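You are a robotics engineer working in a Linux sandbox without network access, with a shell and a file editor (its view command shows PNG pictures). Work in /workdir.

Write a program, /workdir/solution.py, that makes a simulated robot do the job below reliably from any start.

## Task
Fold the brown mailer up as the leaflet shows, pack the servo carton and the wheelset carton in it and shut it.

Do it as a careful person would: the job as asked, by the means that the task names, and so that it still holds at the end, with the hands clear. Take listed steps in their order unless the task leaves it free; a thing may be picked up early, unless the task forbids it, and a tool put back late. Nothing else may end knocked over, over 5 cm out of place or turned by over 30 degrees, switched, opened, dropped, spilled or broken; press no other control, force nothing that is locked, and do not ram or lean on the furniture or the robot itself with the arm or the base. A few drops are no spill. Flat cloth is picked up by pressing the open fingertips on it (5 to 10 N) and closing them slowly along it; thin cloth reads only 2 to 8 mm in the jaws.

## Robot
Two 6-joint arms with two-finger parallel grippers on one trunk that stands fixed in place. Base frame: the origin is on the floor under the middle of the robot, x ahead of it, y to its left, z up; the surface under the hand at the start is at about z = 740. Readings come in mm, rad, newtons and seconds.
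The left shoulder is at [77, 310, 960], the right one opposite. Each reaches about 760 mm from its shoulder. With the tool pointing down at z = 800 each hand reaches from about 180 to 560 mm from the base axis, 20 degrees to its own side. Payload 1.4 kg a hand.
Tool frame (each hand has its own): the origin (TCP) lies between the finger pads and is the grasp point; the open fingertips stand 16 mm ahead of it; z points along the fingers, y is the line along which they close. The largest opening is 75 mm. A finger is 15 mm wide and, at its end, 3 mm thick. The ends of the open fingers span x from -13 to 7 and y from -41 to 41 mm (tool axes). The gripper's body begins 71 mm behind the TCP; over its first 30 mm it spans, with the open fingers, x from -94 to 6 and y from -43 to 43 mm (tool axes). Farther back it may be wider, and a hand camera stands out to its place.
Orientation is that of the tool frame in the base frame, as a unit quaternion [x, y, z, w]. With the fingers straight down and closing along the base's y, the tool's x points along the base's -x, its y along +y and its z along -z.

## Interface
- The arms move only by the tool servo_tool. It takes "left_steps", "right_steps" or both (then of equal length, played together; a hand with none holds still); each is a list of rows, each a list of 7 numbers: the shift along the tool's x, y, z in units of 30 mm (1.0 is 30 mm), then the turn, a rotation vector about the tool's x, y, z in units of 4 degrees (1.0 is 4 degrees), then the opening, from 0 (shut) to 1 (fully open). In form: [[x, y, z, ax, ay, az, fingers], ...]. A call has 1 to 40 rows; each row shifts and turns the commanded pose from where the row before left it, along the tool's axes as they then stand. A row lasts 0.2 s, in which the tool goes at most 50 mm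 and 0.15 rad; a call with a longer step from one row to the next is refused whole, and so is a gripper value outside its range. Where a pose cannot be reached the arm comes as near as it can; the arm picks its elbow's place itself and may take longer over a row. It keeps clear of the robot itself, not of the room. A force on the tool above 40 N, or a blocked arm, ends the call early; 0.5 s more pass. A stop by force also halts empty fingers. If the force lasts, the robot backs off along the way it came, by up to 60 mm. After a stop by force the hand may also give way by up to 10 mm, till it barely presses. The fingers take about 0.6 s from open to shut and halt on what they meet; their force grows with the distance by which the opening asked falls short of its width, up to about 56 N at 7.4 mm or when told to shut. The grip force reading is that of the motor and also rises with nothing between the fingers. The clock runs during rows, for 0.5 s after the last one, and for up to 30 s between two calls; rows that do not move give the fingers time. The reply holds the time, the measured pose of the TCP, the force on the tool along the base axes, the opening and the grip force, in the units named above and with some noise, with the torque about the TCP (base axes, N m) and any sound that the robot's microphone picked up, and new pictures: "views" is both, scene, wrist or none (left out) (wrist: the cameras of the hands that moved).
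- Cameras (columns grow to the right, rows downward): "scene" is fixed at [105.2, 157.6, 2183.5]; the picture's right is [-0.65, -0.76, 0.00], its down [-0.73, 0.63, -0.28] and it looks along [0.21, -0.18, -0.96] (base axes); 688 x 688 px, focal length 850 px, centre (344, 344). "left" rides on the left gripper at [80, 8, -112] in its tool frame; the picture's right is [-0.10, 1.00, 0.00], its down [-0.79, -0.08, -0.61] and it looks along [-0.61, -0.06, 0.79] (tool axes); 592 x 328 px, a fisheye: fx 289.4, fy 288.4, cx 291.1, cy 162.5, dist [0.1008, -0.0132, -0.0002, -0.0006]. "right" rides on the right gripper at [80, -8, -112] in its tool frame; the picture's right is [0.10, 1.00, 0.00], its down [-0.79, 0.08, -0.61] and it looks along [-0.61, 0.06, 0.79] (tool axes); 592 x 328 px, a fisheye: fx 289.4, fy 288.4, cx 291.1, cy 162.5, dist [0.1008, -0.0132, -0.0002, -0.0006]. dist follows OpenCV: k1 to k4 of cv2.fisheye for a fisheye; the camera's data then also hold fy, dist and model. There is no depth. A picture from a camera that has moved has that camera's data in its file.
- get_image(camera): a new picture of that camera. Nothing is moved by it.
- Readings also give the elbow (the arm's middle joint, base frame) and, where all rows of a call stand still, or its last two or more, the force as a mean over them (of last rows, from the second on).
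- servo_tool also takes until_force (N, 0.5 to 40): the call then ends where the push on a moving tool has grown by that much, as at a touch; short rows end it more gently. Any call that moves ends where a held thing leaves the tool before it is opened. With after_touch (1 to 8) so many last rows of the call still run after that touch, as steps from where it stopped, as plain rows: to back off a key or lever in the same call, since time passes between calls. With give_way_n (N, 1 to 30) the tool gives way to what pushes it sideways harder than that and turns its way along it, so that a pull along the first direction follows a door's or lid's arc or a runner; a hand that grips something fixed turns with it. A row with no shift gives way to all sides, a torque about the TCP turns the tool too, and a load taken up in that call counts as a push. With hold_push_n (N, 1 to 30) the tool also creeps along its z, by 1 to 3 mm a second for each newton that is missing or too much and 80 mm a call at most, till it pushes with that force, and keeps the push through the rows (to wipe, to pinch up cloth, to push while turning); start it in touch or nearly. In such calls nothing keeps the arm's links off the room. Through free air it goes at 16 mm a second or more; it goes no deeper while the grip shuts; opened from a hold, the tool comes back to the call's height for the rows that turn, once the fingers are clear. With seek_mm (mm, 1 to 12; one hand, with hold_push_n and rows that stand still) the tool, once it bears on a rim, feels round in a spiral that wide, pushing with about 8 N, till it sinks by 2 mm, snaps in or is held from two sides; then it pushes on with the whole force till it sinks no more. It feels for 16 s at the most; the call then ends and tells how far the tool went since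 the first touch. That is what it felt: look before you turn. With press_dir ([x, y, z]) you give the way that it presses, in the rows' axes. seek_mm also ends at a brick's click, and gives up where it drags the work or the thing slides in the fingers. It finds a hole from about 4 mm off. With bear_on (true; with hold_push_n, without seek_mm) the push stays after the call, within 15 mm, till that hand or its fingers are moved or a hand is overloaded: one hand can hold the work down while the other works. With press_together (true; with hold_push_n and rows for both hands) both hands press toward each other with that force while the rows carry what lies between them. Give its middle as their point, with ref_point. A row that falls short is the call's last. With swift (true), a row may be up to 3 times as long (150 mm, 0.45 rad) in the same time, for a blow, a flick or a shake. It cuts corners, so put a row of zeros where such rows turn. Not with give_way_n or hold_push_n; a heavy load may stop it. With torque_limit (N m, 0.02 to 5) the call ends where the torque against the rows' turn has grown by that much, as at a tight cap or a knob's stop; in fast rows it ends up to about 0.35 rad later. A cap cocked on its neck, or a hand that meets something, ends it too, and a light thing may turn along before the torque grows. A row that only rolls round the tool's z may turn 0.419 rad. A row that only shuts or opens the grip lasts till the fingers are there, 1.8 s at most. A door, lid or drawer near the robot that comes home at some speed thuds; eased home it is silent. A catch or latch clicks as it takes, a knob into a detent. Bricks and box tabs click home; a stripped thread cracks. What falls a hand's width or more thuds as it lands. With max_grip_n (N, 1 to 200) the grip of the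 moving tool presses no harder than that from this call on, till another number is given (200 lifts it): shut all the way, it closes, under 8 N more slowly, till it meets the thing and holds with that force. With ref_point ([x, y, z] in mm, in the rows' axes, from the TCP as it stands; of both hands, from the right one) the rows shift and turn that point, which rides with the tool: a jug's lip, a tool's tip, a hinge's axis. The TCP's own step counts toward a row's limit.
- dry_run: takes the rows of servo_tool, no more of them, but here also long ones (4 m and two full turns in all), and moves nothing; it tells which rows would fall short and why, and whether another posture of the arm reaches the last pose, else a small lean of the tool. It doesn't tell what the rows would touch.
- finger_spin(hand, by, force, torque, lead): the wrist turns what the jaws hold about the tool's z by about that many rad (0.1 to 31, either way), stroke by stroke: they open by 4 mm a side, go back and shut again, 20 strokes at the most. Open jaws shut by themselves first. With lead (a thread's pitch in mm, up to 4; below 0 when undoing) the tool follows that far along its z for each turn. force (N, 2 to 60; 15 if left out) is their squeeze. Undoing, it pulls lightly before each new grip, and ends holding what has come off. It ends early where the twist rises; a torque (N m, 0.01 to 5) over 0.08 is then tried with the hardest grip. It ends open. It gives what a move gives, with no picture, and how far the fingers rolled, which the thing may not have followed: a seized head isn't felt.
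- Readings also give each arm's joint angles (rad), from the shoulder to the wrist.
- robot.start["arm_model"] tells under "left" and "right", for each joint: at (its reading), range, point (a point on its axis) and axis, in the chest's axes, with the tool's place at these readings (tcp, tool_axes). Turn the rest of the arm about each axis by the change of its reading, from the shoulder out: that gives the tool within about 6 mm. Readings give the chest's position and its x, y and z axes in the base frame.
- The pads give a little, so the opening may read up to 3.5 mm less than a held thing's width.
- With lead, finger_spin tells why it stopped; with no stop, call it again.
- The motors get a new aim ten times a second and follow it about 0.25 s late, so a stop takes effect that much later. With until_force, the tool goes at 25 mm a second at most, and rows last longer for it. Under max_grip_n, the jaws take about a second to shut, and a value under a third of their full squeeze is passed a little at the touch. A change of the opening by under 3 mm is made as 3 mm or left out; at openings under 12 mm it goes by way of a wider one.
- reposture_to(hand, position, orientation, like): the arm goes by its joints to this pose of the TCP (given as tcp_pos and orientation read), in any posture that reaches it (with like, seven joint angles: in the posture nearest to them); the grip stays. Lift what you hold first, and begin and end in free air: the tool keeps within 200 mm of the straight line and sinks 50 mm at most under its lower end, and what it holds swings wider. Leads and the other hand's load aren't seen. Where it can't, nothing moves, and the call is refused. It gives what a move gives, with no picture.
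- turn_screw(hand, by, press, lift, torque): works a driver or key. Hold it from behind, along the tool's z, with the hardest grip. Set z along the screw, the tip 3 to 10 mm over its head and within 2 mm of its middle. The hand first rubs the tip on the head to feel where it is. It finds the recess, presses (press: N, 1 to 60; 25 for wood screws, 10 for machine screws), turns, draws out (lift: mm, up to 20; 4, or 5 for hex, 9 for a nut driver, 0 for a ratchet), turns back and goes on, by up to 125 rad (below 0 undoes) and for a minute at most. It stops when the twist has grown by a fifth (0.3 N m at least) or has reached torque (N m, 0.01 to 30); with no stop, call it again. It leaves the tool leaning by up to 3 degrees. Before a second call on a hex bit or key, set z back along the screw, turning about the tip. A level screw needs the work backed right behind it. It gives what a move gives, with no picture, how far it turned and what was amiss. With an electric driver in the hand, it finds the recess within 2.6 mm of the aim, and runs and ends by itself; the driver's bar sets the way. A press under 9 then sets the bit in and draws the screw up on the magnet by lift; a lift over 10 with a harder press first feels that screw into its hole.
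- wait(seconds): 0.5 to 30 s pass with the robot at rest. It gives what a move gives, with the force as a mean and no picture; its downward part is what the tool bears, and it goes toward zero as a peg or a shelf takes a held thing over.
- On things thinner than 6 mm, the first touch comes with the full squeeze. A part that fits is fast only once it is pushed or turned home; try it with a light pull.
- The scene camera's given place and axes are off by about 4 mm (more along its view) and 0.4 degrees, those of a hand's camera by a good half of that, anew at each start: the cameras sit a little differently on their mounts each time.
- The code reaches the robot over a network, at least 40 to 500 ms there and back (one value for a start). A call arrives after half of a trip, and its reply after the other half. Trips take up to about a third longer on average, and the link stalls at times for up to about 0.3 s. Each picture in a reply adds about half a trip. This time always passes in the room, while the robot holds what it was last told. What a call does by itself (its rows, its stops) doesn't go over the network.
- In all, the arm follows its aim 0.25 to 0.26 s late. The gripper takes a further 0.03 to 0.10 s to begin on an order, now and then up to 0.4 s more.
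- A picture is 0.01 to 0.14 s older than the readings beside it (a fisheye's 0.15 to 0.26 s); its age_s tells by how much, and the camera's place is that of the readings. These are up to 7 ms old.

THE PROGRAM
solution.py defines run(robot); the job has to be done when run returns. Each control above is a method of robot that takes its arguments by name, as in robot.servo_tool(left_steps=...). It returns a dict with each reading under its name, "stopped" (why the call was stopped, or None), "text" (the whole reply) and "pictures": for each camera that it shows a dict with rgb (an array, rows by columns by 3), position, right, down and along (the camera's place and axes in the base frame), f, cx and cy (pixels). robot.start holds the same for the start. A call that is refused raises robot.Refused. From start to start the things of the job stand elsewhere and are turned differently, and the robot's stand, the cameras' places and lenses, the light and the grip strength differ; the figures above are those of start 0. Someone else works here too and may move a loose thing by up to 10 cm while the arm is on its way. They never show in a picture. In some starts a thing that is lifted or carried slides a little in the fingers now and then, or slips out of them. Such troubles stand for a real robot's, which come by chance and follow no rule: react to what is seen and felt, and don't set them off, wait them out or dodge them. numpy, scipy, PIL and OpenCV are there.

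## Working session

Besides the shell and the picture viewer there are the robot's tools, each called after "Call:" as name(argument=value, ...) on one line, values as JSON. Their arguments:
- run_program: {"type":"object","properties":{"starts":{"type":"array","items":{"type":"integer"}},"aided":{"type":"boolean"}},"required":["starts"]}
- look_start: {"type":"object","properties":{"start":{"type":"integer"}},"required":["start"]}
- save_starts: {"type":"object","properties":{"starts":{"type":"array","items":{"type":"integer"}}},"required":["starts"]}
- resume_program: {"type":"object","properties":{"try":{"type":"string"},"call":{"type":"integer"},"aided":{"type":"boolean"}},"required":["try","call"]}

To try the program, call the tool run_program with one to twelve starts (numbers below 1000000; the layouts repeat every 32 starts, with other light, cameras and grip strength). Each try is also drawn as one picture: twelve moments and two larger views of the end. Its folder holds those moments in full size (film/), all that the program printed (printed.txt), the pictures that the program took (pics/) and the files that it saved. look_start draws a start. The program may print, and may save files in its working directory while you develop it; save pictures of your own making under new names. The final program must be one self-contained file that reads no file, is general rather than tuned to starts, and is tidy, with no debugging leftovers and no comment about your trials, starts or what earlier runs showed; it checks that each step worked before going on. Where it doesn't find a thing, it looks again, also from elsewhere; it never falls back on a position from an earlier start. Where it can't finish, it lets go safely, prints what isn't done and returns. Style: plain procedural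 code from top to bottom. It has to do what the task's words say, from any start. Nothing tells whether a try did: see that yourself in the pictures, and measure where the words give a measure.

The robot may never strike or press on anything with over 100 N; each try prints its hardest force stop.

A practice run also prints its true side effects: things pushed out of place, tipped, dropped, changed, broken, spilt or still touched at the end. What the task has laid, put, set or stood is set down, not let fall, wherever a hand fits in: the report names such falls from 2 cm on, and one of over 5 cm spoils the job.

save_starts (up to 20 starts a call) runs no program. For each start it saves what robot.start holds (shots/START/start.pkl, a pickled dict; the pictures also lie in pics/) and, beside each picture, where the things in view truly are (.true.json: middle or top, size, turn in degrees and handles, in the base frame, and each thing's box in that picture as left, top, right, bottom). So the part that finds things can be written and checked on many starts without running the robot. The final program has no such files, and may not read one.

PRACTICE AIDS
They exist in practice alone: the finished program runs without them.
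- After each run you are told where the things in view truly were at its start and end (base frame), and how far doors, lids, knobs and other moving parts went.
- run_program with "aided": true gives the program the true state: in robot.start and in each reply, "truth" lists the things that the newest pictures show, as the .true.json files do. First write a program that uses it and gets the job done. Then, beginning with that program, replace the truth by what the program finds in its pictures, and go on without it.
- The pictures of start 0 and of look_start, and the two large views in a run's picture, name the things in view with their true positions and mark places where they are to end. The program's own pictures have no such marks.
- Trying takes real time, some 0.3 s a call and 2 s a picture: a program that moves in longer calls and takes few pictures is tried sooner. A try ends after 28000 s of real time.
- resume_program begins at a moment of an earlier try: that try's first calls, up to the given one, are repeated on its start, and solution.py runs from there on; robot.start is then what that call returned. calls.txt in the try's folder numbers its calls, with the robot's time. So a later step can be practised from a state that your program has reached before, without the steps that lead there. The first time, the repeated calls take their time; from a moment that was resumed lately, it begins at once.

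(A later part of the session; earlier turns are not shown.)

```bash
cd /workdir && sed -n 1,480p steps.py
```

```text
from sight import *

CARD = 3.0
WORK = vec(417, 0, 0)                               # the box's pose for folding its sides and lid


class Stop(Exception):
    """The job cannot go on."""


def note(tag, hand=None, finger=0):
    rb = STATE['robot']
    miss = STATE.pop('miss', 0)
    more = (hand[0], where(hand, finger), 'f', __import__('dev').force(hand)) if hand else ()
    say(rb.n, round(STATE['reply']['t']), tag, *more, *(('MISS', miss) if miss > .5 else ()))


# ---------------------------------------------------------------- the mailer's frame

def at(hand, ahead, out, up):
    """A place in the mailer's frame; out runs to the hand's own side."""
    origin, axes = frame(STATE['pose'])
    return origin + axes @ vec(ahead, SIDE[hand] * out, up)


def way(hand, place, angles, grip=0.0, finger=0, push=(0, 0, 0)):
    """A waypoint for the outer (1) or inner (-1) fingertip, or for their middle (0).

    The tool is leant to its camera's side, tilted outward, and twisted so that the camera swings outward."""
    (tilt, lean, twist), s = angles, SIDE[hand]
    R = rz(STATE['pose'][2] - s * twist) @ rx(-s * tilt) @ ry(-lean) @ DOWN
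    return at(hand, *place) - R[:, 1] * s * finger * 37.5 * grip, R, grip, at(hand, *push) - at(hand, 0, 0, 0)


def where(hand, finger=0):
    """A fingertip's place as (ahead, out, up)."""
    origin, axes = frame(STATE['pose'])
    p, R = true_pose(hand, joints(hand))
    p = p + R[:, 1] * SIDE[hand] * finger * STATE['reply'][hand + '_width'] / 2
    return axes.T @ (p - origin) * vec(1, SIDE[hand], 1)


def on_arc(hand, crease, degrees, radius, angles, across=0, along=0, grip=0.0, finger=0, off=4):
    """A waypoint behind a panel that stands at an angle, pushing across it and along it toward its crease."""
    point, flat, up = np.array(crease, float)
    c, s = np.cos(np.radians(degrees)), np.sin(np.radians(degrees))
    radial, normal = c * flat + s * up, c * up - s * flat
    return way(hand, point + radius * radial - off * normal, angles, grip, finger, across * normal - along * radial)


def polar(hand, crease, finger=0):
    """A fingertip's angle about a crease and its distance from it."""
    point, flat, up = np.array(crease, float)
    d = where(hand, finger) - point
    return np.degrees(np.arctan2(d @ up, d @ flat)), np.hypot(d @ up, d @ flat)


def expect(folds, spread=0):
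    """Notes the angles that creases should have now, and how far they may be off."""
    STATE['folds'].update(folds)
    STATE['loose'] = {name: s for name, s in {**STATE['loose'], **dict.fromkeys(folds, spread)}.items() if s}


def look(*failures, camera='scene'):
    """Finds the mailer again; tells whether it is folded as expected rather than in one of these other ways."""
    view, = snap(camera)
    cases = [(STATE['folds'], STATE['loose'])]
    cases += [({**STATE['folds'], **failure}, {**STATE['loose'], **dict.fromkeys(failure, 12)}) for failure in failures]
    fits = [fit_mailer(view, STATE['pose'], *case) for case in cases]
    if min(fit['wrong'] for fit in fits) > 120:
        for k, (folds, loose) in enumerate(cases):
            rough = search_mailer(view, folds, STATE['pose'][2] + np.arange(-48, 49, 4))
            starts = [STATE['pose'] + change for change in ((10, 0, 0), (-10, 0, 0), (0, 10, 4), (0, -10, -4))]
            starts += [rough] * int(np.linalg.norm((rough - STATE['pose'])[:2]) < 180)
            fits[k] = min([fit_mailer(view, start, folds, loose) for start in starts] + [fits[k]], key=lambda fit: fit['cost'] + fit['wrong'])
    best = int(np.argmin([fit['cost'] + fit['wrong'] + 120 * (k > 0) for k, fit in enumerate(fits)]))
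    STATE.update(pose=fits[best]['pose'], folds=fits[best]['folds'], loose=cases[best][1])
    say(STATE['robot'].n, 'look', STATE['pose'], 'err', STATE['pose'] - STATE['robot'].pose(), 'cost', round(fits[best]['cost']), 'wrong', fits[best]['wrong'], [round(f['cost'] + f['wrong'] - fits[0]['cost'] - fits[0]['wrong']) for f in fits[1:]], ' '.join('%s=%.0f' % (''.join(w[0] for w in n.split()), STATE['folds'][n]) for n in STATE['loose']), '|', STATE['robot'].angles())
    if np.abs((STATE['pose'] - WORK)[:2] / [190, 300]).max() > 1:
        raise Stop('the mailer has got out of reach')
    return best == 0


def park(*hands):
    play({hand: swing(hand, vec(140, 535 * SIDE[hand], 930), DOWN, 1) for hand in hands})
    for hand in hands:
        regain(hand)


def aside(hand):
    move(hand, way(hand, (-70, 200, 130), (30, 15, 20)), speed=250)
    regain(hand)


def grasp(hand, waypoint, newtons):
    """Shuts the fingers at a waypoint and waits till they bear; gives their opening."""
    reply = move(hand, waypoint, rest=5, max_grip_n=newtons)
    for _ in range(3):
        if reply[hand + '_grip_force'] < newtons / 3:
            reply = play({hand: stay(hand)}, rest=2)
    return reply[hand + '_width']


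def release(*hands):
    """Ends the hands' pushes where their fingertips have got to, and lifts them."""
    for hand in hands:
        ARM[hand].update(goal=joints(hand), trim=np.zeros(6))
    play({hand: trace(hand, [goal(hand), (goal(hand)[0] + [0, 0, 40], goal(hand)[1])]) for hand in hands})


# ---------------------------------------------------------------- getting ready

def survey():
    """Finds the flat blank; pictures of it from several postures give the arms' true geometry."""
    for attempt in range(4):
        view, = snap('scene')
        STATE.update(edge=find_table_edge(view), views=[])
        pose = STATE['pose'] = fit_mailer(view, search_mailer(view, {}, range(0, 360, 4)), {}, {})['pose']
        add_view('scene', view['picture'], pose)
        for hand, s in SIDE.items():
            for yaw, head, tilt, distance in ((-40, 0, 0, 260), (-130, -40, 25, 230), (-20, -130, 35, 220), (60, -40, 30, 230), (-70, 30, 35, 240)):
                R = rz(head * s) @ ry(-tilt) @ rz((yaw - head) * s) @ DOWN
                p = vec(min(pose[0] + 20, 430), pose[1] + 20 * s, TABLE + distance - 130 + 15 * attempt) + R @ vec(-30, 0, 0)
                reply = play({hand: swing(hand, p, R)}, rest=2, views='wrist')
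                add_view(hand, reply['pictures'][hand], pose)
            park(hand)
        look()
        cameras = [view['name'] for view in STATE['views']]
        if np.abs(STATE['pose'] - pose).max() < 3 and 'scene' in cameras and all(cameras.count(hand) >= 3 for hand in SIDE):
            STATE['pose'] = calibrate(pose)
            say('cal', STATE['pose'], STATE['edge'], [round(float(v['misfit']), 1) for v in STATE['views']])
            return
    raise Stop('the flat mailer was not found')


def drag(target):
    """Slides the flat blank toward a pose under a fingertip of each hand."""
    start, down = STATE['pose'], vec(0, 0, -5)
    angle = wrap(target[2] - start[2])
    angle = np.clip(1.4 * angle + np.clip(3 * angle, -9, 9), -60, 60)
    axes = {hand: rz(-50 * s) @ ry(-30) @ DOWN for hand, s in SIDE.items()}
    spots = {hand: [vec(*(start + (target - start) * k)[:2], TABLE + 4) + rz(angle * (k - .5)) @ vec(-10, 85 * s, 0)
                    for k in np.linspace(0, 1, 6)] for hand, s in SIDE.items()}
    if min(tip(hand)[2] for hand in SIDE) > TABLE + 100:
        play({hand: swing(hand, spots[hand][0] + [0, 0, 60], axes[hand], 0) for hand in SIDE}, rest=0)
        if look() and np.abs(STATE['pose'] - start).max() > 8:
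            return
    play({hand: trace(hand, [(spots[hand][0] + [0, 0, 18], axes[hand])]) for hand in SIDE}, rest=0)
    play({hand: trace(hand, [(spots[hand][0], axes[hand])], 40) for hand in SIDE}, rest=0)
    play({hand: trace(hand, [(spots[hand][0], axes[hand], 0, down)]) for hand in SIDE}, rest=0)
    shift = {hand: tip(hand) - spots[hand][0] for hand in SIDE}
    rows = int(max(np.linalg.norm(spots[hand][1] - spots[hand][0]) for hand in SIDE) / 14) + 1
    paths = {hand: [] for hand in SIDE}
    for hand in SIDE:
        for a, b in zip(spots[hand], spots[hand][1:]):
            pull = 3 * (b - a) / (np.linalg.norm(b - a) + .5)
            paths[hand] += [(solve_joints(hand, a + (b - a) * k / rows, axes[hand], ARM[hand]['goal'])[0], 0, down + pull)
                            for k in range(1, rows + 1)]
    play(paths)
    for _ in range(2):
        short = {hand: (spots[hand][-1] + shift[hand] - tip(hand)) * [1, 1, 0] for hand in SIDE}
        if max(np.linalg.norm(v) for v in short.values()) < 4:
            break
        play({hand: trace(hand, [(goal(hand)[0] + np.clip(short[hand], -20, 20), axes[hand], 0, ARM[hand]['push'])], 60)
              for hand in SIDE})
    release(*SIDE)
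    STATE['pose'] = vec(*target[:2], start[2] + angle * .6)
    look()


def lay_out(hand):
    """Brings the blank before the robot, with its front wall toward this hand."""
    target = vec(388, 40 * SIDE[hand], -74 * SIDE[hand])
    for _ in range(8):
        drag(target)
        if abs(wrap(STATE['pose'][2] - target[2])) < 6 and np.linalg.norm((STATE['pose'] - target)[:2]) < 18:
            play({hand: trace(hand, [(goal(hand)[0] + [0, 60 * s, 50], goal(hand)[1])]) for hand, s in SIDE.items()})
            return
    raise Stop('the flat mailer could not be slid into reach')


# ---------------------------------------------------------------- front and back wall

def hold(hand, ahead, out, angles, grip, newtons):
    """Pins the card to the table with the fingertips; spread, they also keep it from turning."""
    move(hand, way(hand, (ahead, out, 22), angles, grip), rest=0)
    move(hand, way(hand, (ahead, out, 4), angles, grip), speed=40, rest=0)
    move(hand, way(hand, (ahead, out, 4), angles, grip, push=(0, 0, -newtons)), speed=80)
    note('hold', hand)


def slip_under(hand, start, end, angles):
    """Slides the shut fingertips under a raised edge, clear of the table, on which they would jam."""
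    move(hand, way(hand, np.add(start, (0, 0, 22)), angles), way(hand, np.add(start, (0, 0, 4)), angles), rest=0)
    move(hand, way(hand, np.add(start, np.subtract(end, start) * .15), angles), speed=40)
    settle(hand, within=2, tries=2)
    note('before', hand)
    move(hand, way(hand, end, angles), speed=60)
    note('under', hand)


def peel(hand, crease, radius, twist, preload, stages):
    """Lifts a flat edge by the friction of one pad, far enough to leave it raised; tells whether the pad held."""
    point, flat, up = np.array(crease, float)
    grip, edge = .4, point + radius * flat
    move(hand, way(hand, edge + 8 * flat + 16 * up, (12, 0, twist), grip, 1), rest=0)
    move(hand, way(hand, edge + 8 * flat - 3 * up, (12, 0, twist), grip, 1, -5 * up), speed=30)
    low = where(hand, 1)[2] * up
    move(hand, way(hand, edge - flat + low - up, (12, 0, twist), grip, 1, -2 * flat - 5 * up),
         way(hand, edge - flat + low - 2 * up, (12, 0, twist), grip, 1, -preload * flat - 5 * up),
         way(hand, edge - flat + low - 2 * up, (12, 0, twist), grip, 1, -preload * flat - 2.5 * up), speed=40, rest=2)
    note('edge', hand, 1)
    crease, held = (point + low, flat, up), []
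    for stage in stages:
        move(hand, *[on_arc(hand, crease, a, radius - 2 - .3 * max(a - 10, 0), (max(min(12 + a, 22) - a, -14), 0, twist),
                            min(a / 8, 1.2), preload, grip, 1, 0) for a in stage], speed=100, rest=0)
        held.append(polar(hand, crease, 1)[1] > radius - 25 - .7 * (stage[-1] - 16))
        note('peel %d polar %.0f %.0f' % (stage[-1], *polar(hand, crease, 1)), hand, 1)
        if not held[-1]:
            break
    a = stage[-1]
    move(hand, *[on_arc(hand, crease, a - d, radius + r, (max(22 - a + d, -14), 0, twist), 0, 0, grip, 1, 0)
                 for d, r in ((3, 0), (10, 8), (16, 28))])
    return all(held)


def raise_front_half(hand):
    """Peels the front edge up while the other hand pins the back wall, which leaves both creases a little bent."""
    other, pin = OTHER[hand], (25, 8, 90)
    for _ in range(4):
        play({other: swing(other, *way(other, (80, -26, 70), pin)[:3]),
              hand: swing(hand, *way(hand, (-128, 26, 70), (12, 0, -90), .4, 1)[:3])}, rest=0)
        hold(other, 80, -26, pin, 0, 14)
        look()
        if peel(hand, ((54, 26, 0), (-1, 0, 0), (0, 0, 1)), 173, -90, 8, ((2, 5, 10, 16, 22, 28), (33, 38, 43))):
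            expect({'back wall': 8}, 4)
            return
        release(other)
        look()
    raise Stop('the front wall could not be lifted off the table')


def fold_front_wall(hand):
    """Gets a fingertip under the front wall and bends it far enough over to stay upright."""
    other, pin, low = OTHER[hand], (35, 10, 90), (53, 3, -98)
    crease = (-54, 26, 1.5), (-1, 0, 0), (0, 0, 1)
    for _ in range(3):
        if STATE['folds'].get('front wall', 0) < 25:
            raise_front_half(hand)
        slip_under(hand, (-145, 26, 8), (-108, 26, 8), low)
        release(other)
        move(other, way(other, (10, -26, 50), pin))
        hold(other, 0, -26, pin, 0, 14)
        move(hand, *[on_arc(hand, crease, a, max(45, 58 - a / 5), (min(53, 75 - a / 3.2), 3, -98), 4 + 2 * (a > 140), 1)
                     for a in (25, 40, 55, 70, 85, 100, 115, 130, 146)], speed=70)
        note('push polar %.0f %.0f' % polar(hand, crease), hand)
        STATE['robot'].wait(seconds=8)
        move(hand, *[on_arc(hand, crease, a, 48, (35, 0, -90)) for a in (120, 100, 70)], way(hand, (-150, 26, 90), (35, 0, -90)))
        expect({'front wall': 81}, 4)
        if look({'front wall': 10}, {'front wall': 45}):
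            return
        release(other)
    raise Stop('the front wall does not stay up')


def fold_back_wall(hand):
    """Pins the far side flap with the other hand and bends the back wall over by its lid."""
    other, pin, low = OTHER[hand], (0, 39, 9), (52, 15, 74)
    crease = (54, 0, 1.5), (1, 0, 0), (0, 0, 1)
    for attempt in range(3):
        move(other, way(other, (-110, 120, 100), (15, 20, -45), .75), way(other, (-22, 197, 70), pin, .65), rest=0)
        hold(other, -22, 197, pin, .65, 14)
        if not attempt:
            release(hand)
            move(hand, way(hand, (150, 0, 90), (35, 10, 85)), speed=200, rest=0)
        move(hand, way(hand, (305, 0, 70), low), speed=200, rest=0)
        look()
        slip_under(hand, (308, 0, 11), (250, 0, 11), low)
        move(hand, *[on_arc(hand, crease, a, np.interp(a, (60, 130), (192, 150)),
                            low + np.clip((a - 70) / 70, 0, 1) * vec(-14, -5, 14), 1.3 + (a > 140))
                     for a in (10, 25, 40, 55, 70, 85, 100, 115, 130, 140, 148)])
        note('push polar %.0f %.0f' % polar(hand, crease), hand)
        STATE['robot'].wait(seconds=8)
        move(hand, *[on_arc(hand, crease, a, 152, (45, 10, 80)) for a in (130, 110, 90, 70)])
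        release(other)
        move(other, way(other, (-90, 150, 110), (10, 15, -45), .5), speed=200, rest=0)
        park(hand)
        expect({'back wall': 78}, 8)
        expect({'lid': 4})
        if look({'back wall': 8}, {'back wall': 40}):
            return
    raise Stop('the back wall does not stay up')


# ---------------------------------------------------------------- holding the box

def on_front_wall(hand, out, twist, lean, up=46, grip=0.0, push=0, wall=None):
    """A waypoint that takes the front wall by its faces."""
    slant = 90 - (wall or STATE['folds']['front wall'])
    return way(hand, (-53.5 - up * np.tan(np.radians(slant)), out, up), (-slant * np.sign(twist), lean, twist), grip, 0, (0, 0, -push))


def pinch(hand, *hold):
    """Takes the standing front wall."""
    STATE['hold'] = hold
    for _ in range(4):
        move(hand, on_front_wall(hand, *hold, 92, .5), speed=200, rest=0)
        move(hand, on_front_wall(hand, *hold, 46, .5), rest=0)
        settle(hand)
        width = grasp(hand, on_front_wall(hand, *hold), 30)
        note('pinched %.1f' % width, hand)
        if 1 < width < 5:
            return
        let_go(hand)
    raise Stop('the front wall could not be gripped')


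def unpinch(hand):
    """Ends a hand's push, opens it where it has got to and lifts it over the walls."""
    if ARM[hand]['push'].any():
        move(hand, goal(hand))
    ARM[hand].update(goal=joints(hand), trim=np.zeros(6))
    p, R = goal(hand)
    move(hand, (p, R), (p, R, .5), rest=2)
    move(hand, (vec(p[0], p[1], max(p[2], TABLE + 100)), R), rest=0)


def carry(hand, target):
    """Slides the mailer to a pose by its front wall."""
    start, path = STATE['pose'], []
    for k in np.linspace(0, 1, 5)[1:]:
        STATE['pose'] = start + k * (target - start)
        path.append(on_front_wall(hand, *STATE['hold']))
    move(hand, *path, speed=90)
    settle(hand)


def bear_down(hand):
    """Sets the gripped front wall upright and pins the mailer by it."""
    move(hand, on_front_wall(hand, *STATE['hold'], push=8, wall=90))
    expect({'front wall': 90})
    look()


def take_hold(hand, slide=True):
    """Grips the front wall near the hand's own end, slides the mailer back into place and pins it."""
    move(hand, way(hand, (-60, 170, 120), (20, 20, 30), .5), on_front_wall(hand, 105, 90, 34, 95, .5), speed=200, rest=0)
    pinch(hand, 50, 90, 34)
    if slide and np.abs((STATE['pose'] - WORK) / [6, 8, 3]).max() > 1:
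        carry(hand, WORK)
    bear_down(hand)


def on_back_ear(hand, wall, out, grip=0.0, back=0, push=0):
    """A waypoint that takes the back ear by its faces, for an angle of the back wall."""
    c, s = np.cos(np.radians(wall)), np.sin(np.radians(wall))
    up, inward = 38 + .8 * back, 25 + .3 * back
    return way(hand, (54 + up * c - inward * s, out, 1.5 + up * s + inward * c), (0, wall - 42, 0), grip, 0, (0, 0, -push))


def hold_back_ear(hand):
    """Pins the mailer by a back ear."""
    for _ in range(4):
        wall = STATE['folds']['back wall']
        move(hand, on_back_ear(hand, wall, 87, .5, 60), speed=160, rest=0)
        move(hand, on_back_ear(hand, wall, 87, .5), rest=0)
        settle(hand)
        width = grasp(hand, on_back_ear(hand, wall, 86), 30)
        note('ear pinched %.1f' % width, hand)
        if 1 < width < 5:
            move(hand, on_back_ear(hand, 86, 85), on_back_ear(hand, 86, 85, push=7), speed=50)
            expect({'back wall': 83}, 3)
            look()
            return
        let_go(hand)
    raise Stop('the back ear could not be gripped')


def right_back_wall(hand):
    """Pushes the gripped ear down till the back wall stands upright."""
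    move(hand, on_back_ear(hand, 94, 85, push=14), speed=50, rest=3)
    note('righted', hand)
    expect({'back wall': 90}, 2)


def let_go(hand):
    unpinch(hand)
    aside(hand)
    if not STATE['latched']:
        expect({'front wall': 82})
    look()


def turn_square(hand):
    """Turns the mailer till its front wall faces the robot, and leaves the other hand holding it."""
    other, s = OTHER[hand], SIDE[hand]
    expect({'front wall': 82})
    pinch(hand, 0, -90, 0)
    carry(hand, vec(410, 50 * s, -22 * s))
    unpinch(hand)
    park(hand)
    look()
    for _ in range(3):
        play({other: swing(other, *on_front_wall(other, 24, 90, 34, 120, .6)[:3])}, rest=0)
        pinch(other, 24, 90, 34)
        carry(other, WORK)
        bear_down(other)
        if np.abs((STATE['pose'] - WORK) / [15, 15, 5]).max() < 1:
            return
        let_go(other)
    raise Stop('the mailer could not be turned square')


# ---------------------------------------------------------------- ears and side walls

def swing_flap(hand, crease, course, entry, off, exit, newtons, inward=6):
    """Comes in behind a standing flap from the side and pushes it round its crease; tells whether it got round.

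    The course gives radius, tilt, lean and twist for angles of the flap. Stage by stage, the fingertip makes up
    for what it has trailed and for what the holding hand has given way."""
    def setting(degrees):
        return [np.interp(degrees, list(course), column) for column in np.transpose(list(course.values()))]

    def stage(degrees, force=0, off=6):
        radius, *angles = setting(degrees)
        return on_arc(hand, crease, degrees, radius, angles, force, off=off)

    def give(p):
        now, axes_now = true_pose(other, joints(other))
        return now + axes_now @ axes.T @ (p - start) - p

    other, top = OTHER[hand], max(course)
    p, R = stage(0, off=off)[:2]
    move(hand, (p + at(hand, 0, entry, 0) - at(hand, 0, 0, 0), R, 0), speed=160, rest=0)
    move(hand, stage(0, off=off), stage(0, off=min(off - 4, 15)), rest=0)
    settle(hand, within=3, tries=2)
    start, axes = true_pose(other, joints(other))
    flat, up = (at(hand, *direction) - at(hand, 0, 0, 0) for direction in crease[1:])
    hinge, lead, degrees, lag = np.cross(flat, up), np.zeros(3), 0, 0
    for _ in range(14):
        degrees = min(degrees + np.clip(32 - lag, 2, top / 7.9), top)
        p, R, grip, push = stage(degrees, min(newtons, degrees / 6))
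        flap = turn(hinge * np.radians(degrees)) @ np.transpose([flat, up, hinge])
        move(hand, (p + give(p) + flap @ lead, R, grip, push), speed=70)
        short = (p + give(p) - tip(hand)) @ flap
        lag = np.degrees(np.arctan2(short[1], setting(degrees)[0] - short[0]))
        lead = np.clip(lead + .7 * short, (-inward, -16, -8), (10, 16, 8))
        note('%d polar %.0f %.0f short %s lag %.0f lead %s give %s' % (degrees, *polar(hand, crease), short, lag, lead, give(p) @ flap))
        if degrees == top:
            break
    move(hand, (p + give(p) + flap @ lead, R, grip, push), rest=30)
    note('flap polar %.0f %.0f' % polar(hand, crease), hand)
    swept = degrees == top and np.abs((p + give(p) - tip(hand)) @ flap).max() < 15 and np.linalg.norm(give(p)) < 20
    move(hand, stage(degrees - 25), stage(min(degrees - 30, 80), off=10), (at(hand, *exit), stage(60)[1]))
    return swept


def behind_wing(hand, degrees, out=117):
    """A waypoint with the shut fingertips behind the lid's wing, for an angle of the back wall."""
    return on_arc(hand, ((54, out, 1.5), (1, 0, 0), (0, 0, 1)), degrees, 123, (58, 12 + max(80 - degrees, 0) / 4, -3))


def push_back_wall(hand):
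    """Pushes the lid from behind, at its wing, till the back wall stands upright."""
    start = min(STATE['folds']['back wall'] - 14, 55)
    move(hand, behind_wing(hand, start, 165), behind_wing(hand, start), speed=160, rest=0)
    move(hand, *[behind_wing(hand, degrees) for degrees in (65, 80, 99)], speed=80)
    note('nudged', hand)


def leave_back_wall(hand):
    move(hand, behind_wing(hand, 78), speed=30, rest=0)
    move(hand, behind_wing(hand, 74, 170))
    expect({'back wall': 81}, 6)


def fold_ears(hand):
    """Swings both ears of the hand's side in."""
    front, back = hand + ' front ear', hand + ' back ear'
    swing_flap(hand, ((-54, 85, 24), (0, 1, 0), (1, 0, 0)),
```

```bash
cd /workdir && sed -n 481,1000p steps.py
```

```text
               {0: (36, 48, 11, -16), 90: (36, 55, 5, -15), 150: (36, 57, 2, -8)}, 60, 18, (-32, 170, 40), 2)
    expect({front: 85})
    for _ in range(3):
        if STATE['folds']['back wall'] < 72:
            push_back_wall(hand)
            leave_back_wall(hand)
        slope = np.tan(np.radians(90 - STATE['folds']['back wall']))
        swing_flap(hand, ((54 + 22 * slope, 85, 22), (0, 1, 0), (-1, 0, 0)),
                   {0: (35, 50, 8, 0), 40: (35, 54, -3, -10), 90: (35, 58, -8, -22), 155: (35, 58, -8, -42)},
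                   45, 14 + 35 * slope, (35, 170, 40), 2)
        if not STATE['latched']:
            push_back_wall(hand)
            leave_back_wall(hand)
        aside(hand)
        expect({back: 85})
        if look({back: 0}):
            return
    raise Stop(f'the {back} does not stay in')


def ease_lid(hand):
    """Pushes the lid a little back, out of the side flap's way."""
    angles = (20, 48, 0)
    move(hand, way(hand, (10, 60, 145), angles), speed=200, rest=0)
    move(hand, way(hand, (76, 60, 145), angles, push=(2, 0, 0)), speed=70, rest=3)
    note('eased', hand)
    move(hand, way(hand, (10, 90, 145), angles), rest=0)
    expect({'lid': -2}, 5)


def straddle(hand, ahead, outer, inner, lean, inward, down):
    """A waypoint with the outer and the inner fingertip at two places (out, up) on either side of the side wall."""
    d = vec(*outer) - inner
    return way(hand, (ahead, *outer), (np.degrees(np.arctan2(-d[1], d[0])), lean, 0), np.linalg.norm(d) / 75, 1, (0, -inward, -down))


LOOSE, LIGHT, FIRM = vec(13.5, 8.2, 4.5) / 75       # openings for the side wall
PALM = vec(3, 0, -75)


def on_side_wall(hand, lean, grip=0.0, push=0, tilt=0):
    """A waypoint astride the side wall, low down."""
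    return way(hand, (27, 85 - tilt / 2, 12), (tilt, lean, 0), grip, 0, (0, 0, -push))


def squeeze(hand, newtons):
    width = move(hand, on_side_wall(hand, 39), speed=40, rest=7, max_grip_n=newtons)[hand + '_width']
    note('squeezed %d: %.1f gf %.1f' % (newtons, width, STATE['reply'][hand + '_grip_force']), hand)
    return width


def raise_side(hand):
    """Stands the outer wall up and spreads the fingers, one behind it and one behind the inner wall."""
    crease, low = ((0, 88, 1.5), (0, 1, 0), (0, 0, 1)), (53, 10, 0)
    if STATE['folds'].get(hand + ' outer wall', 0) > 25:
        move(hand, way(hand, (0, 230, 120), low), way(hand, (0, 200, 30), low), speed=160, rest=0)
        move(hand, *[on_arc(hand, crease, a, 55, low, 2) for a in (25, 45, 60, 75)], speed=70)
        return
    for _ in range(4):
        move(hand, way(hand, (0, 235, 60), (12, 0, 0), .4, 1), speed=200, rest=0)
        look()
        if peel(hand, ((0, 88, 0), (0, 1, 0), (0, 0, 1)), 136, 0, 7, ((2, 5, 10, 16), (22, 28))):
            break
    look()
    slip_under(hand, (0, 248, 7), (0, 202, 8), low)
    move(hand, *[on_arc(hand, crease, a, min(105, 145 - a / 2), low, 1.5) for a in (15, 30, 45, 60, 75, 88)], speed=90)
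    note('up polar %.0f %.0f' % polar(hand, crease), hand)
    move(hand, straddle(hand, 0, (125, 56), (90, 103), 10, 1.5, 0), speed=30, max_grip_n=200)


def roll_side(hand):
    """Rolls the inner wall over the ears and squeezes it up to them; tells whether the fingers then hold the whole wall."""
    for stage in ((0, (104, 55), (66, 104), 15, 2, 0), (0, (93, 48), (50, 92), 24, 3, 1), (5, (91, 48), (42, 66), 33, 3, 3),
                  (15, (91, 34), (50, 36), 35, 2, 3), (27, (93, 18), (62, 18), 39, 0, 1)):
        move(hand, straddle(hand, *stage), speed=50, max_grip_n=200)
        note('roll %s' % where(hand, -1), hand, 1)
    return 7 < close_side(hand) < 16


def close_side(hand):
    """Squeezes the side wall; its inner edge catches on the base and comes free each time the grip is eased."""
    for _ in range(6):
        width = squeeze(hand, 35)
        if width < 11.5:
            break
        move(hand, on_side_wall(hand, 39, (width + 7) / 75), speed=40, rest=3)
    return width


def clicks():
    return str(STATE['heard']).count('click')


def palm_on_side(hand, tilt):
    """Slides the loose fingers down the side wall till the palm lies on its top."""
    move(hand, on_side_wall(hand, 41, LOOSE), on_side_wall(hand, 45, LOOSE, 0, tilt), speed=40, rest=2, max_grip_n=200)
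    ARM[hand]['bearing'] = PALM
    move(hand, on_side_wall(hand, 49, LOOSE, 6, tilt), speed=40, rest=2)
    note('slid', hand)


def press_home(hand, tilt):
    """Bears on the wall's top with the palm, in a light grip: a firm one would push the tabs past their slots."""
    ARM[hand]['bearing'] = PALM
    for newtons in (8, 14, 20, 26, 2, 14, 26):
        move(hand, on_side_wall(hand, 49, LIGHT, newtons, tilt), speed=40, rest=3)
        note('palm %d w %.1f gf %.1f lean %.1f F %.0f' % (newtons, STATE['reply'][hand + '_width'], STATE['reply'][hand + '_grip_force'], np.degrees(np.arccos(-true_pose(hand, joints(hand))[1][2, 2])), STATE['reply'][hand + '_contact_force'][2]), hand)
        if clicks() >= 2 and newtons >= 20:
            break
    move(hand, on_side_wall(hand, 46, LIGHT, 4), rest=0)
    move(hand, on_side_wall(hand, 45, FIRM), rest=3)
    ARM[hand]['bearing'] = TIP
    return clicks() >= 2


def lock_side(hand):
    """Presses the tabs home. The ears let the wall's top down only if front and back wall stand nearly upright,
    so for the first side the other hand may have to right the back wall, which the grip on its ear then keeps so."""
    other = OTHER[hand]
    for tilt in (2.5, 4, 0):
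        palm_on_side(hand, tilt)
        if press_home(hand, tilt):
            return
        if not STATE['latched']:
            let_go(other)
            hold_back_ear(other)
            move(hand, on_side_wall(hand, 40, LOOSE), speed=40, rest=2)
            right_back_wall(other)
            palm_on_side(hand, tilt)
            locked = press_home(hand, tilt)
            let_go(other)
            take_hold(other, slide=False)
            if locked or press_home(hand, tilt / 2):
                return


def fold_side(hand):
    """Folds the side wall of the hand's side and locks its tabs in the base."""
    other, walls = OTHER[hand], [hand + ' outer wall', hand + ' wall top', hand + ' inner wall']
    for _ in range(5):
        STATE['heard'] = []
        take_hold(other)
        if STATE['folds'].get(walls[0], 0) < 25:
            fold_ears(hand)
        if STATE['latched']:
            ease_lid(hand)
        raise_side(hand)
        rolled = roll_side(hand)
        expect(dict.fromkeys(walls + [hand + ' front ear', hand + ' back ear'], 90))
        if rolled:
            lock_side(hand)
        unpinch(hand)
        aside(hand)
        unpinch(other)
        aside(other)
        if look(*(dict(zip(walls, angles)) for angles in ((0, 10, 5), (50, 25, 5), (55, 50, 60)))) and clicks():
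            STATE['latched'] = True
            expect({'back wall': 89, 'front wall': 90})
            return
    raise Stop(f'the {hand} side wall does not lock')


# ---------------------------------------------------------------- cartons

def locate(name):
    """Looks for a carton from above and, failing that, from both hands in several places."""
    for spot in (None, (280, 430), (300, 250), (420, 300), (200, 330)):
        if spot:
            play({hand: swing(hand, vec(spot[0], spot[1] * s, 1020), DOWN, 1) for hand, s in SIDE.items()}, rest=2)
        found = find_carton(name, snap('scene')) or find_carton(name, snap(*SIDE))
        if found:
            return found
    raise Stop(f'the {name} is nowhere to be seen')


def over_carton(hand, pose, leans, height):
    """A waypoint across a carton's width: the one that suits the arm best and keeps its camera off the robot."""
    def strain(R):
        q, miss = solve_joints(hand, p, R)
        nearest = p[0] + min(R[0] @ corner for corner in ((106, 0, -130), (-96, 0, -110)))
        return miss + abs(q[5]) + abs(q[3]) + max(195 - nearest, 0) / 5

    p = vec(pose[0], pose[1], TABLE + height)
    return p, min((rz(pose[2] + half) @ ry(-lean) @ DOWN for half in (0, 180) for lean in leans), key=strain)


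def take(name, leans, found=None):
    """Grips a carton where a close look shows it; gives the hand and the carton's size as it lies, or None."""
    for attempt in range(5):
        pose, size = found or locate(name)
        hand = 'left' if pose[1] > 0 else 'right'
        p, R = over_carton(hand, pose, leans, size[2] - 12)
        play({hand: swing(hand, p + [0, 0, 50] - 25 * R[:, 2] + 25 * R[:, 0] * [1, 1, 0], R, 1)}, rest=2)
        found = find_carton(name, snap(hand)) or attempt % 2 and (pose, size)
        note('hover %s %s' % (pose, found and found[0]))
        if found and np.linalg.norm((found[0] - pose)[:2]) < 25 and abs(wrap(found[0][2] - pose[2], 180)) < 20:
            p, R = vec(*found[0][:2], p[2]), rz(wrap(found[0][2] - pose[2], 180)) @ R
            move(hand, (p + [0, 0, 30], R), (p, R), speed=100, rest=0)
            settle(hand, within=2, tries=1)
            width = grasp(hand, (p, R, 0), 10)
            note('took %.1f %.1f' % (width, STATE['reply'][hand + '_grip_force']))
            if abs(width - size[1] + 1) < 5:
                return hand, size
            move(hand, (p, R, 1), (p + [0, 0, 90], R), rest=0)
            break
        if not found or found[0][1] * SIDE[hand] <= 0:
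            park(hand)
    park(hand)
    return None


def put_down(hand, size, p, R):
    """Lowers the carton to its place and lets go; tells whether it was still in the hand."""
    move(hand, (p + [0, 0, 12], R), speed=100, rest=0)
    width = move(hand, (p - [0, 0, 2], R), speed=30)[hand + '_width']
    note('put %.1f' % width, hand)
    move(hand, (p - [0, 0, 2], R, (size[1] + 9) / 75), rest=2)
    move(hand, (p + [0, 0, 95], R), speed=100, rest=0)
    return width > size[1] - 6


def set_aside(name):
    """Takes a carton out of the way of the blank's flaps; gives how it then lies."""
    for _ in range(6):
        taken = take(name, (20, 0))
        if taken:
            hand, size = taken
            (p, R), spot = goal(hand), vec(400, 400 * SIDE[hand], 0)
            there = vec(*spot[:2], p[2])
            axes = rz(-np.degrees(np.arctan2(-R[0, 1], R[1, 1]))) @ R
            move(hand, (p + [0, 0, 25], R), speed=60, rest=0)
            move(hand, (there + [0, 0, 25], axes), rest=0)
            done = put_down(hand, size, there, axes)
            park(hand)
            if done:
                return spot, size
    raise Stop(f'the {name} does not stay in the fingers')


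def shows_inside(name, camera):
    """Whether a new picture shows a carton's top within the box's walls."""
    (view,), (origin, axes) = snap(camera), frame(STATE['pose'])
    eye = view['camera'][0]
    share = 1 - (CARD + CARTONS[name][2]) / (eye[2] - TABLE)
    middles = [(eye[:2] + (patch.mean(0) - eye[:2]) * share - origin[:2]) @ axes[:2, :2] for patch in carton_patches(view, name)]
    say('packed', camera, middles)
    return any(abs(ahead) < 54 and abs(out) < 80 for ahead, out in middles)


def is_packed(name, hand):
    """Looks into the box from above and, failing that, with the hand's camera."""
    look()
    if shows_inside(name, 'scene') and not STATE.get('test'):
        return True
    play({hand: swing(hand, *way(hand, (-32, 75, 170), (0, 0, 90), 1)[:3])}, rest=3)
    inside = shows_inside(name, hand)
    park(hand)
    return inside


def pack(name, found):
    """Lays a carton into its half of the box."""
    for _ in range(4):
        taken = take(name, (32,), found)
        if taken:
            hand, size = taken
            p, R = goal(hand)
            move(hand, (p + [0, 0, 25], R), speed=60)
            look()
            there, axes = way(hand, (3, 27, CARD + size[2] - 12), (0, 32, 0))[:2]
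            move(hand, (at(hand, 0, 230, 35), axes), (at(hand, 0, 150, 95), axes), (there + [0, 0, 85], axes), rest=0)
            settle(hand, within=2, tries=1)
            put_down(hand, size, there, axes)
            aside(hand)
            park(hand)
            if is_packed(name, hand):
                return
        found = set_aside(name)
    raise Stop(f'the {name} is not in the box')


# ---------------------------------------------------------------- lid

def fold_wing(hand, top=163):
    """Bends the lid's wing far enough over to stay square; short of that, it would land on the side wall."""
    other, wing = OTHER[hand], hand + ' lid wing'
    play({hand: swing(hand, *way(hand, (-70, 200, 130), (30, 15, 20))[:3]) for hand in SIDE}, rest=0)
    take_hold(other)
    for _ in range(4):
        if STATE['folds']['lid'] > 5:
            ease_lid(hand)
            aside(hand)
        swept = swing_flap(hand, ((54, 77, 110), (0, 1, 0), (-1, 0, 0)),
                           {0: (35, 55, 8, 0), 60: (37, 57, -2, -14), top: (37, 60, -2, -38)}, 45, 22, (20, 180, 125), 2.5)
        aside(hand)
        expect({wing: 90})
        if look({wing: 10}) and swept:
            let_go(other)
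            return
    raise Stop(f'the {wing} does not stay in')


def fold_tuck(hand):
    """Bends the tuck flap over, while the other hand clamps the lid across its flat wing."""
    other, clamp = OTHER[hand], (3, 68, 90)
    crease = (53, -5, 171), (0, 0, 1), (-1, 0, 0)
    course = {0: (48, 55, 5, 0), 18: (48, 54, 5, 3), 53: (44, 50, 8, 20), 88: (40, 27, 27, 58), 116: (40, 3, 33, 83)}
    for _ in range(4):
        move(other, way(other, (50, 175, 166), clamp, .95), speed=200, rest=0)
        move(other, way(other, (50, 57, 118), clamp, .95), speed=80, rest=0)
        settle(other, within=2, tries=2)
        width = grasp(other, way(other, (55, 57, 118), clamp), 45)
        note('clamped %.1f' % width, other)
        swept = False
        if 1 < width < 5:
            move(other, way(other, (55, 57, 118), clamp, push=(-1, 0, -6)))
            swept = swing_flap(hand, crease, course, 150, 32, (20, 170, 220), 4, inward=0)
            move(other, way(other, (55, 57, 118), clamp))
        move(other, (*goal(other), .8), rest=2)
        move(other, way(other, (50, 175, 166), clamp, .8), rest=0)
        aside(other)
        aside(hand)
        expect({'tuck flap': 65})
        if look({'tuck flap': 10}) and swept:
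            return
    raise Stop('the tuck flap does not stay bent')


def on_lid(lid, radius, tuck=None, off=3):
    """A place (ahead, up) on the lid's outer face, or on the tuck flap's."""
    def along(degrees):
        return vec(-np.sin(np.radians(degrees)), np.cos(np.radians(degrees)))

    if tuck is None:
        return vec(54, 66.5) + radius * along(lid) + off * along(lid - 90)
    return vec(54, 66.5) + 104.5 * along(lid) + radius * along(lid + tuck) + off * along(lid + tuck - 90)


def fork(hand, rear, front, ahead=0, down=0):
    """A waypoint with the fingertips at two places (ahead, up), one behind the other."""
    d = rear - front
    angles = np.degrees(np.arctan2(-d[1], d[0])), 25, 90
    return way(hand, (rear[0], -5, rear[1]), angles, np.linalg.norm(d) / 75, 1, (ahead, 0, -down))


def pin_side(hand):
    """Pins the box by the top of a side wall, clear of the lid and its wing."""
    angles = (42, 8, 0)
    move(hand, way(hand, (0, 130, 110), angles), way(hand, (0, 82.5, 80), angles), rest=0)
    settle(hand)
    move(hand, way(hand, (0, 82.5, 69), angles), speed=30, rest=0)
    move(hand, way(hand, (0, 82.5, 69), angles, push=(0, -1, -18)), speed=60)
    note('pinned', hand)


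def tip_lid(hand):
    """Bends the lid forward from behind, so that it stays leaning over the box; tells whether its wings went in."""
    angles = (-14, 33, 90)
    move(hand, way(hand, (70, 110, 215), angles), way(hand, (86, -15, 210), angles), speed=160, rest=0)
    move(hand, way(hand, (84, -15, 155), angles), speed=70, rest=0)
    for lid in (15, 35, 55):
        ahead, up = on_lid(lid, 88, off=5)
        move(hand, way(hand, (ahead, -15, up), angles, push=(-1.5, 0, 0)), speed=70)
        note('lid %d %s pin %s' % (lid, STATE['robot'].pose(), where(OTHER[hand])), hand)
    went = where(hand)[2] < 138
    move(hand, way(hand, (45, -15, 160), angles), way(hand, (40, -10, 200), angles), speed=70, rest=0)
    move(hand, way(hand, (20, 170, 200), angles), speed=200)
    expect({'lid': 24 if went else 7}, 8)
    look()
    return went


def tuck_in(hand, bend):
    """With one fingertip on the lid and one on the tuck flap, steers the flap in behind the front wall.

    The less the flap is bent on the way, the better it holds the lid. The hand makes up for what it has trailed."""
    start, lead = STATE['folds']['lid'] - 1, np.zeros(3)
    front = on_lid(start, 34, 47)
    move(hand, fork(hand, front + (62, 42), front + (0, 34)), speed=160, rest=0, max_grip_n=200)
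    move(hand, fork(hand, front + (62, 0), front), speed=70)
    settle(hand, within=2, tries=2)
    note('astride', hand, -1)
    for lid, tuck, gap, ahead in ((start + 2, 85, 10, 1), (start / 2 + 23, 100, 5, 1.5), (44, 107, 3, 2), (45, bend - 5, 3, 2),
                                  (48, bend, 3, 2.5), (56, bend, 3, 3), (64, bend - 7, 3, 3), (67, 98, 3, 0)):
        p, R, grip, push = fork(hand, on_lid(lid, 72, off=gap), on_lid(lid, 34 if ahead else 28, tuck, 2), ahead, 3)
        move(hand, (p + lead, R, grip, push), speed=40)
        lead = np.clip(lead + (.3 if gap > 3 else .7) * (p - tip(hand)) * [1, 0, 1], -15, 15)
        note('fork %d %d w %.0f/%.0f short %s lead %s %s' % (lid, tuck, STATE['reply'][hand + '_width'], grip * 75, p - tip(hand), lead, STATE['robot'].pose()), hand, -1)
        if np.linalg.norm(p - tip(hand)) > 22:
            return False
    return True


def press_lid(hand):
    """Presses the lid home with the rear fingertip; the other one stays clear of the flap."""
    if where(hand)[2] > 150:
        move(hand, fork(hand, vec(-14, 130), vec(-84, 125)), rest=0)
    for lid, up, newtons in ((71, 84, 2), (80, 85, 3), (90, 84, 4), (90, 84, 8)):
        move(hand, fork(hand, on_lid(lid, 74), vec(-86, up), down=newtons), speed=40)
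        note('down %d' % lid, hand, 1)
    play({hand: stay(hand)}, rest=30)
    note('pressed', hand, 1)


def is_shut(hand):
    """Checks from above and from the side that the lid is down with its flaps inside."""
    STATE['loose'] = {}
    expect({'lid': 90, 'tuck flap': 90, 'left lid wing': 90, 'right lid wing': 90})
    from_above = look({'lid': 60}, {'lid': 20}, {'tuck flap': 70})
    play({hand: swing(hand, *way(hand, (0, 160, 170), (0, 8, 90), 1)[:3])}, rest=3)
    from_side = look({'lid': 75}, {'lid': 50}, {'lid': 20}, camera=hand)
    park(hand)
    return from_above and from_side


def shut_lid(hand):
    other = OTHER[hand]
    for bend in (117, 122, 125, 128, 128):
        look()
        play({other: swing(other, *way(other, (-20, 200, 130), (42, 8, 0))[:3]),
              hand: swing(hand, *way(hand, (20, 200, 200), (-14, 33, 90))[:3])}, rest=0)
        pin_side(other)
        look()
        wings_in = STATE['folds']['lid'] > 16 or tip_lid(hand)
        if wings_in and (STATE['folds']['lid'] > 68 or tuck_in(hand, bend)):
            press_lid(hand)
        if tip(hand)[2] < TABLE + 180:
            move(hand, goal(hand), (goal(hand)[0] + [0, 0, 8], goal(hand)[1], .95), (goal(hand)[0] + [-10, 0, 70], goal(hand)[1]), speed=50)
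        note('shut', hand)
        release(other)
        aside(other)
        park(*SIDE)
        if not wings_in:
            look()
            for side in SIDE:
                fold_wing(side, 172)
            park(*SIDE)
        elif is_shut(hand):
            return
    raise Stop('the lid does not stay shut')


# ---------------------------------------------------------------- the job

def fold_walls():
    """Makes an open box of the flat blank."""
    look()
    first = 'left' if STATE['pose'][2] < 0 else 'right'
    second = OTHER[first]
    lay_out(first)
    fold_front_wall(first)
    fold_back_wall(second)
    turn_square(first)
    play({first: swing(first, *way(first, (-70, 200, 110), (48, 11, -16))[:3])}, rest=0)
    fold_ears(first)
    let_go(second)
    STATE['robot'].watch = STATE['test'] = True  # dev
    fold_side(second)
    fold_side(first)
    park(*SIDE)


def fold_lid_flaps():
    expect({'left lid wing': 3, 'right lid wing': 3, 'lid': 0}, 6)
    look()
    fold_wing('left')
    fold_tuck('left')
    fold_wing('right')
    park(*SIDE)


def withdraw():
    """Lets go of whatever the hands hold and takes them clear."""
    for hand in SIDE:
        if tip(hand)[2] < TABLE + 170:
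            unpinch(hand)
            aside(hand)
    park(*SIDE)


def run(robot):
    set_up(robot)
    undone = ['the mailer is not folded up', *(f'the {name} is not packed' for name in CARTONS), 'the lid is not shut']
    try:
        park(*SIDE)
        survey()
        lying = {name: set_aside(name) for name in CARTONS}
        fold_walls()
        undone.pop(0)
        for name in CARTONS:
            pack(name, lying[name])
            undone.pop(0)
        fold_lid_flaps()
        shut_lid('right')
        print('Done: the mailer is folded, packed and shut.')
    except (Stop, robot.Refused) as reason:
        say('STOP', reason)
        print(f'Stopped, because {reason}. Not done: {"; ".join(undone)}.')
        withdraw()
```

```bash
cd /workdir && cat nn.sh; ls runs | tail -20; tail -60 runs/057_start19/notes.txt | cut -c1-230
```

```text
#!/bin/bash
# nn.sh run from to [exclude-pattern]
awk -v f=$2 -v t=$3 '{n=($1=="!!"||$1==">>")?($1=="!!"?$3:$2):$1; if(n+0>0) last=n+0; if(last>=f && last<=t) print}' runs/$1/notes.txt | sed 's/  */ /g; s/\[ /[/g; s/ \]/]/g' | grep -v "${4:-zzzz}" | cut -c1-${5:-170}
051_start25
052_start13
052_start19
052_start2
052_start25
053_start25
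054_start25
055_start19
056_start11
056_start13
056_start18
056_start2
056_start21
056_start29
057_start13
057_start18
057_start19
057_start26
057_start29
057_start8
570 ~ RLW=28
570 1212 20 polar 19 39 short [-2.9 -4.8 -6.1] lag -7 lead [-2.  -3.3 -4.3] give [-0. -0.  0.]
571 ~ BW=91 RLW=37
571 1214 41 polar 31 38 short [-1.   0.9 -0.9] lag 1 lead [-2.7 -2.7 -4.9] give [-0. -0.  0.]
572 ~ L=5 RLW=48
572 1215 61 polar 47 36 short [2.7 3.3 3.5] lag 6 lead [-0.8 -0.4 -2.5] give [ 0.1 -0.  -0. ]
573 ~ L=3 RLW=76
573 1216 82 polar 74 37 short [ 0.4 -0.8  1.4] lag -1 lead [-0.6 -0.9 -1.5] give [ 0.1 -0.  -0. ]
574 ~ L=1 RLW=96
574 1218 103 polar 94 37 short [ 0.1 -0.3  0.4] lag -0 lead [-0.6 -1.1 -1.3] give [ 0.1 -0.1 -0. ]
575 ~ L=-1 RLW=114
575 1219 123 polar 115 35 short [ 2.1 -1.   1.2] lag -2 lead [ 0.9 -1.7 -0.4] give [ 0.  -0.1 -0. ]
576 ~ L=-3 RLW=130
576 1220 144 polar 136 34 short [ 3.3 -0.8  1.2] lag -1 lead [ 3.3 -2.3  0.4] give [0.1 0.2 0.1]
577 ~ BW=88 L=-4 RLW=152
577 1222 163 polar 160 36 short [ 1.1 -3.6 -0.4] lag -6 lead [ 4.  -4.9  0.1] give [-0.   0.3 -0.1]
578 1229 flap polar 159 37 r [ 40.6  42.3 111.3] f [ 0.7 -0.   0.6]
579 ~ BW=89 L=-1 RLW=90
581 look [413.6   6.7  -0.6] err [-1.4  3.7  0.4] cost -14334 wrong 0 [524] l=0 | BW=89.4 FW=91.1 LFE=89.5 LIW=100.0 LLW=93.4 LOW=89.7 LWT=79.2 RFE=89.5 RIW=91.8 ROW=89.6 RWT=87.6
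586 look [413.6   6.4  -0.6] err [-2.4  3.4  0.4] cost -20660 wrong 0 [] l=0 | FW=91.1 LFE=89.5 LIW=100.0 LLW=93.4 LOW=89.7 LWT=79.2 RFE=89.5 RIW=91.8 RLW=89.6 ROW=89.6 RWT=87.6 TF=54.4
588 look [413.6   6.4  -0.6] err [-2.4  3.4  0.4] cost -20790 wrong 0 [] l=0 | 
595 1264 pinned l [-0.9 83.5 64.8] f [ -0.9   2.5 -13.6]
596 look [413.6   6.7  -0.6] err [-1.4  3.7  0.4] cost -20990 wrong 0 [] l=0 | BW=89.4 FW=90.8 LFE=90.0 LIW=100.0 LLW=93.4 LOW=90.4 LWT=79.2 RIW=91.8 RLW=89.5 RWT=87.6 TF=54.4
599 ~ BW=91 L=14
599 1270 lid 15 [415.   3.  -1.] pin [-1.4 82.8 64.4] r [ 37.  -15.  147.6] f [-1.6 -0.1  0.7]
600 ~ L=26
600 1272 lid 35 [415.   3.  -1.] pin [-1.5 82.6 64.7] r [ 14.5 -14.6 139.7] f [-2.7  0.1  0.9]
601 ~ L=47
601 1274 lid 55 [415.   3.  -1.] pin [-1.5 82.6 64.7] r [ -9.4 -14.1 121.9] f [-1.8 -0.7 -0.7]
603 ~ L=22
604 look [412.    6.7   0. ] err [-3.   3.7  1. ] cost -18508 wrong 9 [] l=25 | BW=91.0 FW=90.6 LFE=90.0 LIW=100.0 LLW=93.4 LOW=90.4 LWT=79.3 lid=22.4 RIW=91.8 RLW=89.5 RWT=87.6 TF=54.6
607 1284 astride r [-20.4  -5.4 175.4] f [-0.5  0.8  2.4]
608 ~ L=28 TF=89
608 1287 fork 25 85 w 57/58 short [-3.  -1.4  5.8] lead [-0.9  0.   1.7] [415.   3.  -1.] r [-21.1  -6.5 144.1] f [ 0.6  0.9 -0.4]
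609 ~ L=38 TF=97
609 1289 fork 34 100 w 47/48 short [3.6 4.9 7.2] lead [0.2 0.  3.9] [415.   3.  -1.] r [-34.5  -0.3 122.7] f [ 1.3  0.1 -0.6]
610 ~ L=43 TF=104
610 1292 fork 44 107 w 45/44 short [0.9 4.4 2.3] lead [0.8 0.  5.5] [415.   3.  -1.] r [-38.3  -0.6 110.7] f [ 1.7 -0.3 -2. ]
611 ~ TF=109
611 1294 fork 45 112 w 42/41 short [-0.9  5.6  0.5] lead [0.2 0.  5.9] [415.   3.  -1.] r [-34.6   0.4 109.6] f [ 1.9 -0.6 -2.5]
612 ~ L=42 TF=118
612 1296 fork 48 117 w 39/39 short [-2.9  5.  -1.6] lead [-1.9  0.   4.7] [415.   3.  -1.] r [-31.6  -0.1 105.7] f [ 1.4 -0.2 -1.6]
613 ~ L=50
613 1298 fork 56 117 w 39/39 short [-1.6  5.1 -2.1] lead [-3.   0.   3.2] [415.   3.  -1.] r [-37.3   0.   93.5] f [ 1.4 -0.1 -1.3]
614 ~ L=54
614 1300 fork 64 110 w 43/42 short [-4.7  5.1 -4.2] lead [-6.2  0.   0.3] [415.   3.  -1.] r [-40.7  -0.   82.2] f [ 1.6 -0.8 -3.4]
615 ~ L=62 TF=107
615 1302 fork 67 98 w 43/44 short [-0.5  3.1  2.1] lead [-6.5  0.   1.8] [415.   3.  -1.] r [-50.4  -2.   78.4] f [-0.9 -0.8 -3.9]
616 ~ L=59
616 1304 down 71 r [-2.5 -4.3 96.8] f [-2.2 -0.2 -1.2]
617 ~ L=75 TF=102
617 1306 down 80 r [-8.5 -2.9 80.4] f [-1.6 -0.1 -1.1]
618 ~ L=89 TF=90
618 1308 down 90 r [-10.4  -3.1  65.2] f [-1.4  0.3 -0.5]
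619 ~ L=91 TF=88
619 1310 down 90 r [-10.5  -3.   62.8] f [-1.1 -0.  -5. ]
620 1317 pressed r [-10.8  -3.3  62.8] f [-1.1  0.  -5.1]
621 1320 shut r [-61.9  -4.3 141.5] f [-0.2  0.2  1.1]
625 look [411.1   5.5   0. ] err [-2.9  3.5  1. ] cost -24522 wrong 0 [7, 293, 102]  | 
627 look [410.8   3.9   0. ] err [-3.2  1.9  1. ] cost -37235 wrong 222 [15, 222, 774]  | BW=91.1 FW=89.3 LIW=100.0 LLW=93.4 LOW=89.7 LWT=79.3 lid=91.4 RFE=89.5 RIW=91.8 RLW=89.5 ROW=89.6 RWT=87.6 TF=88.2
```

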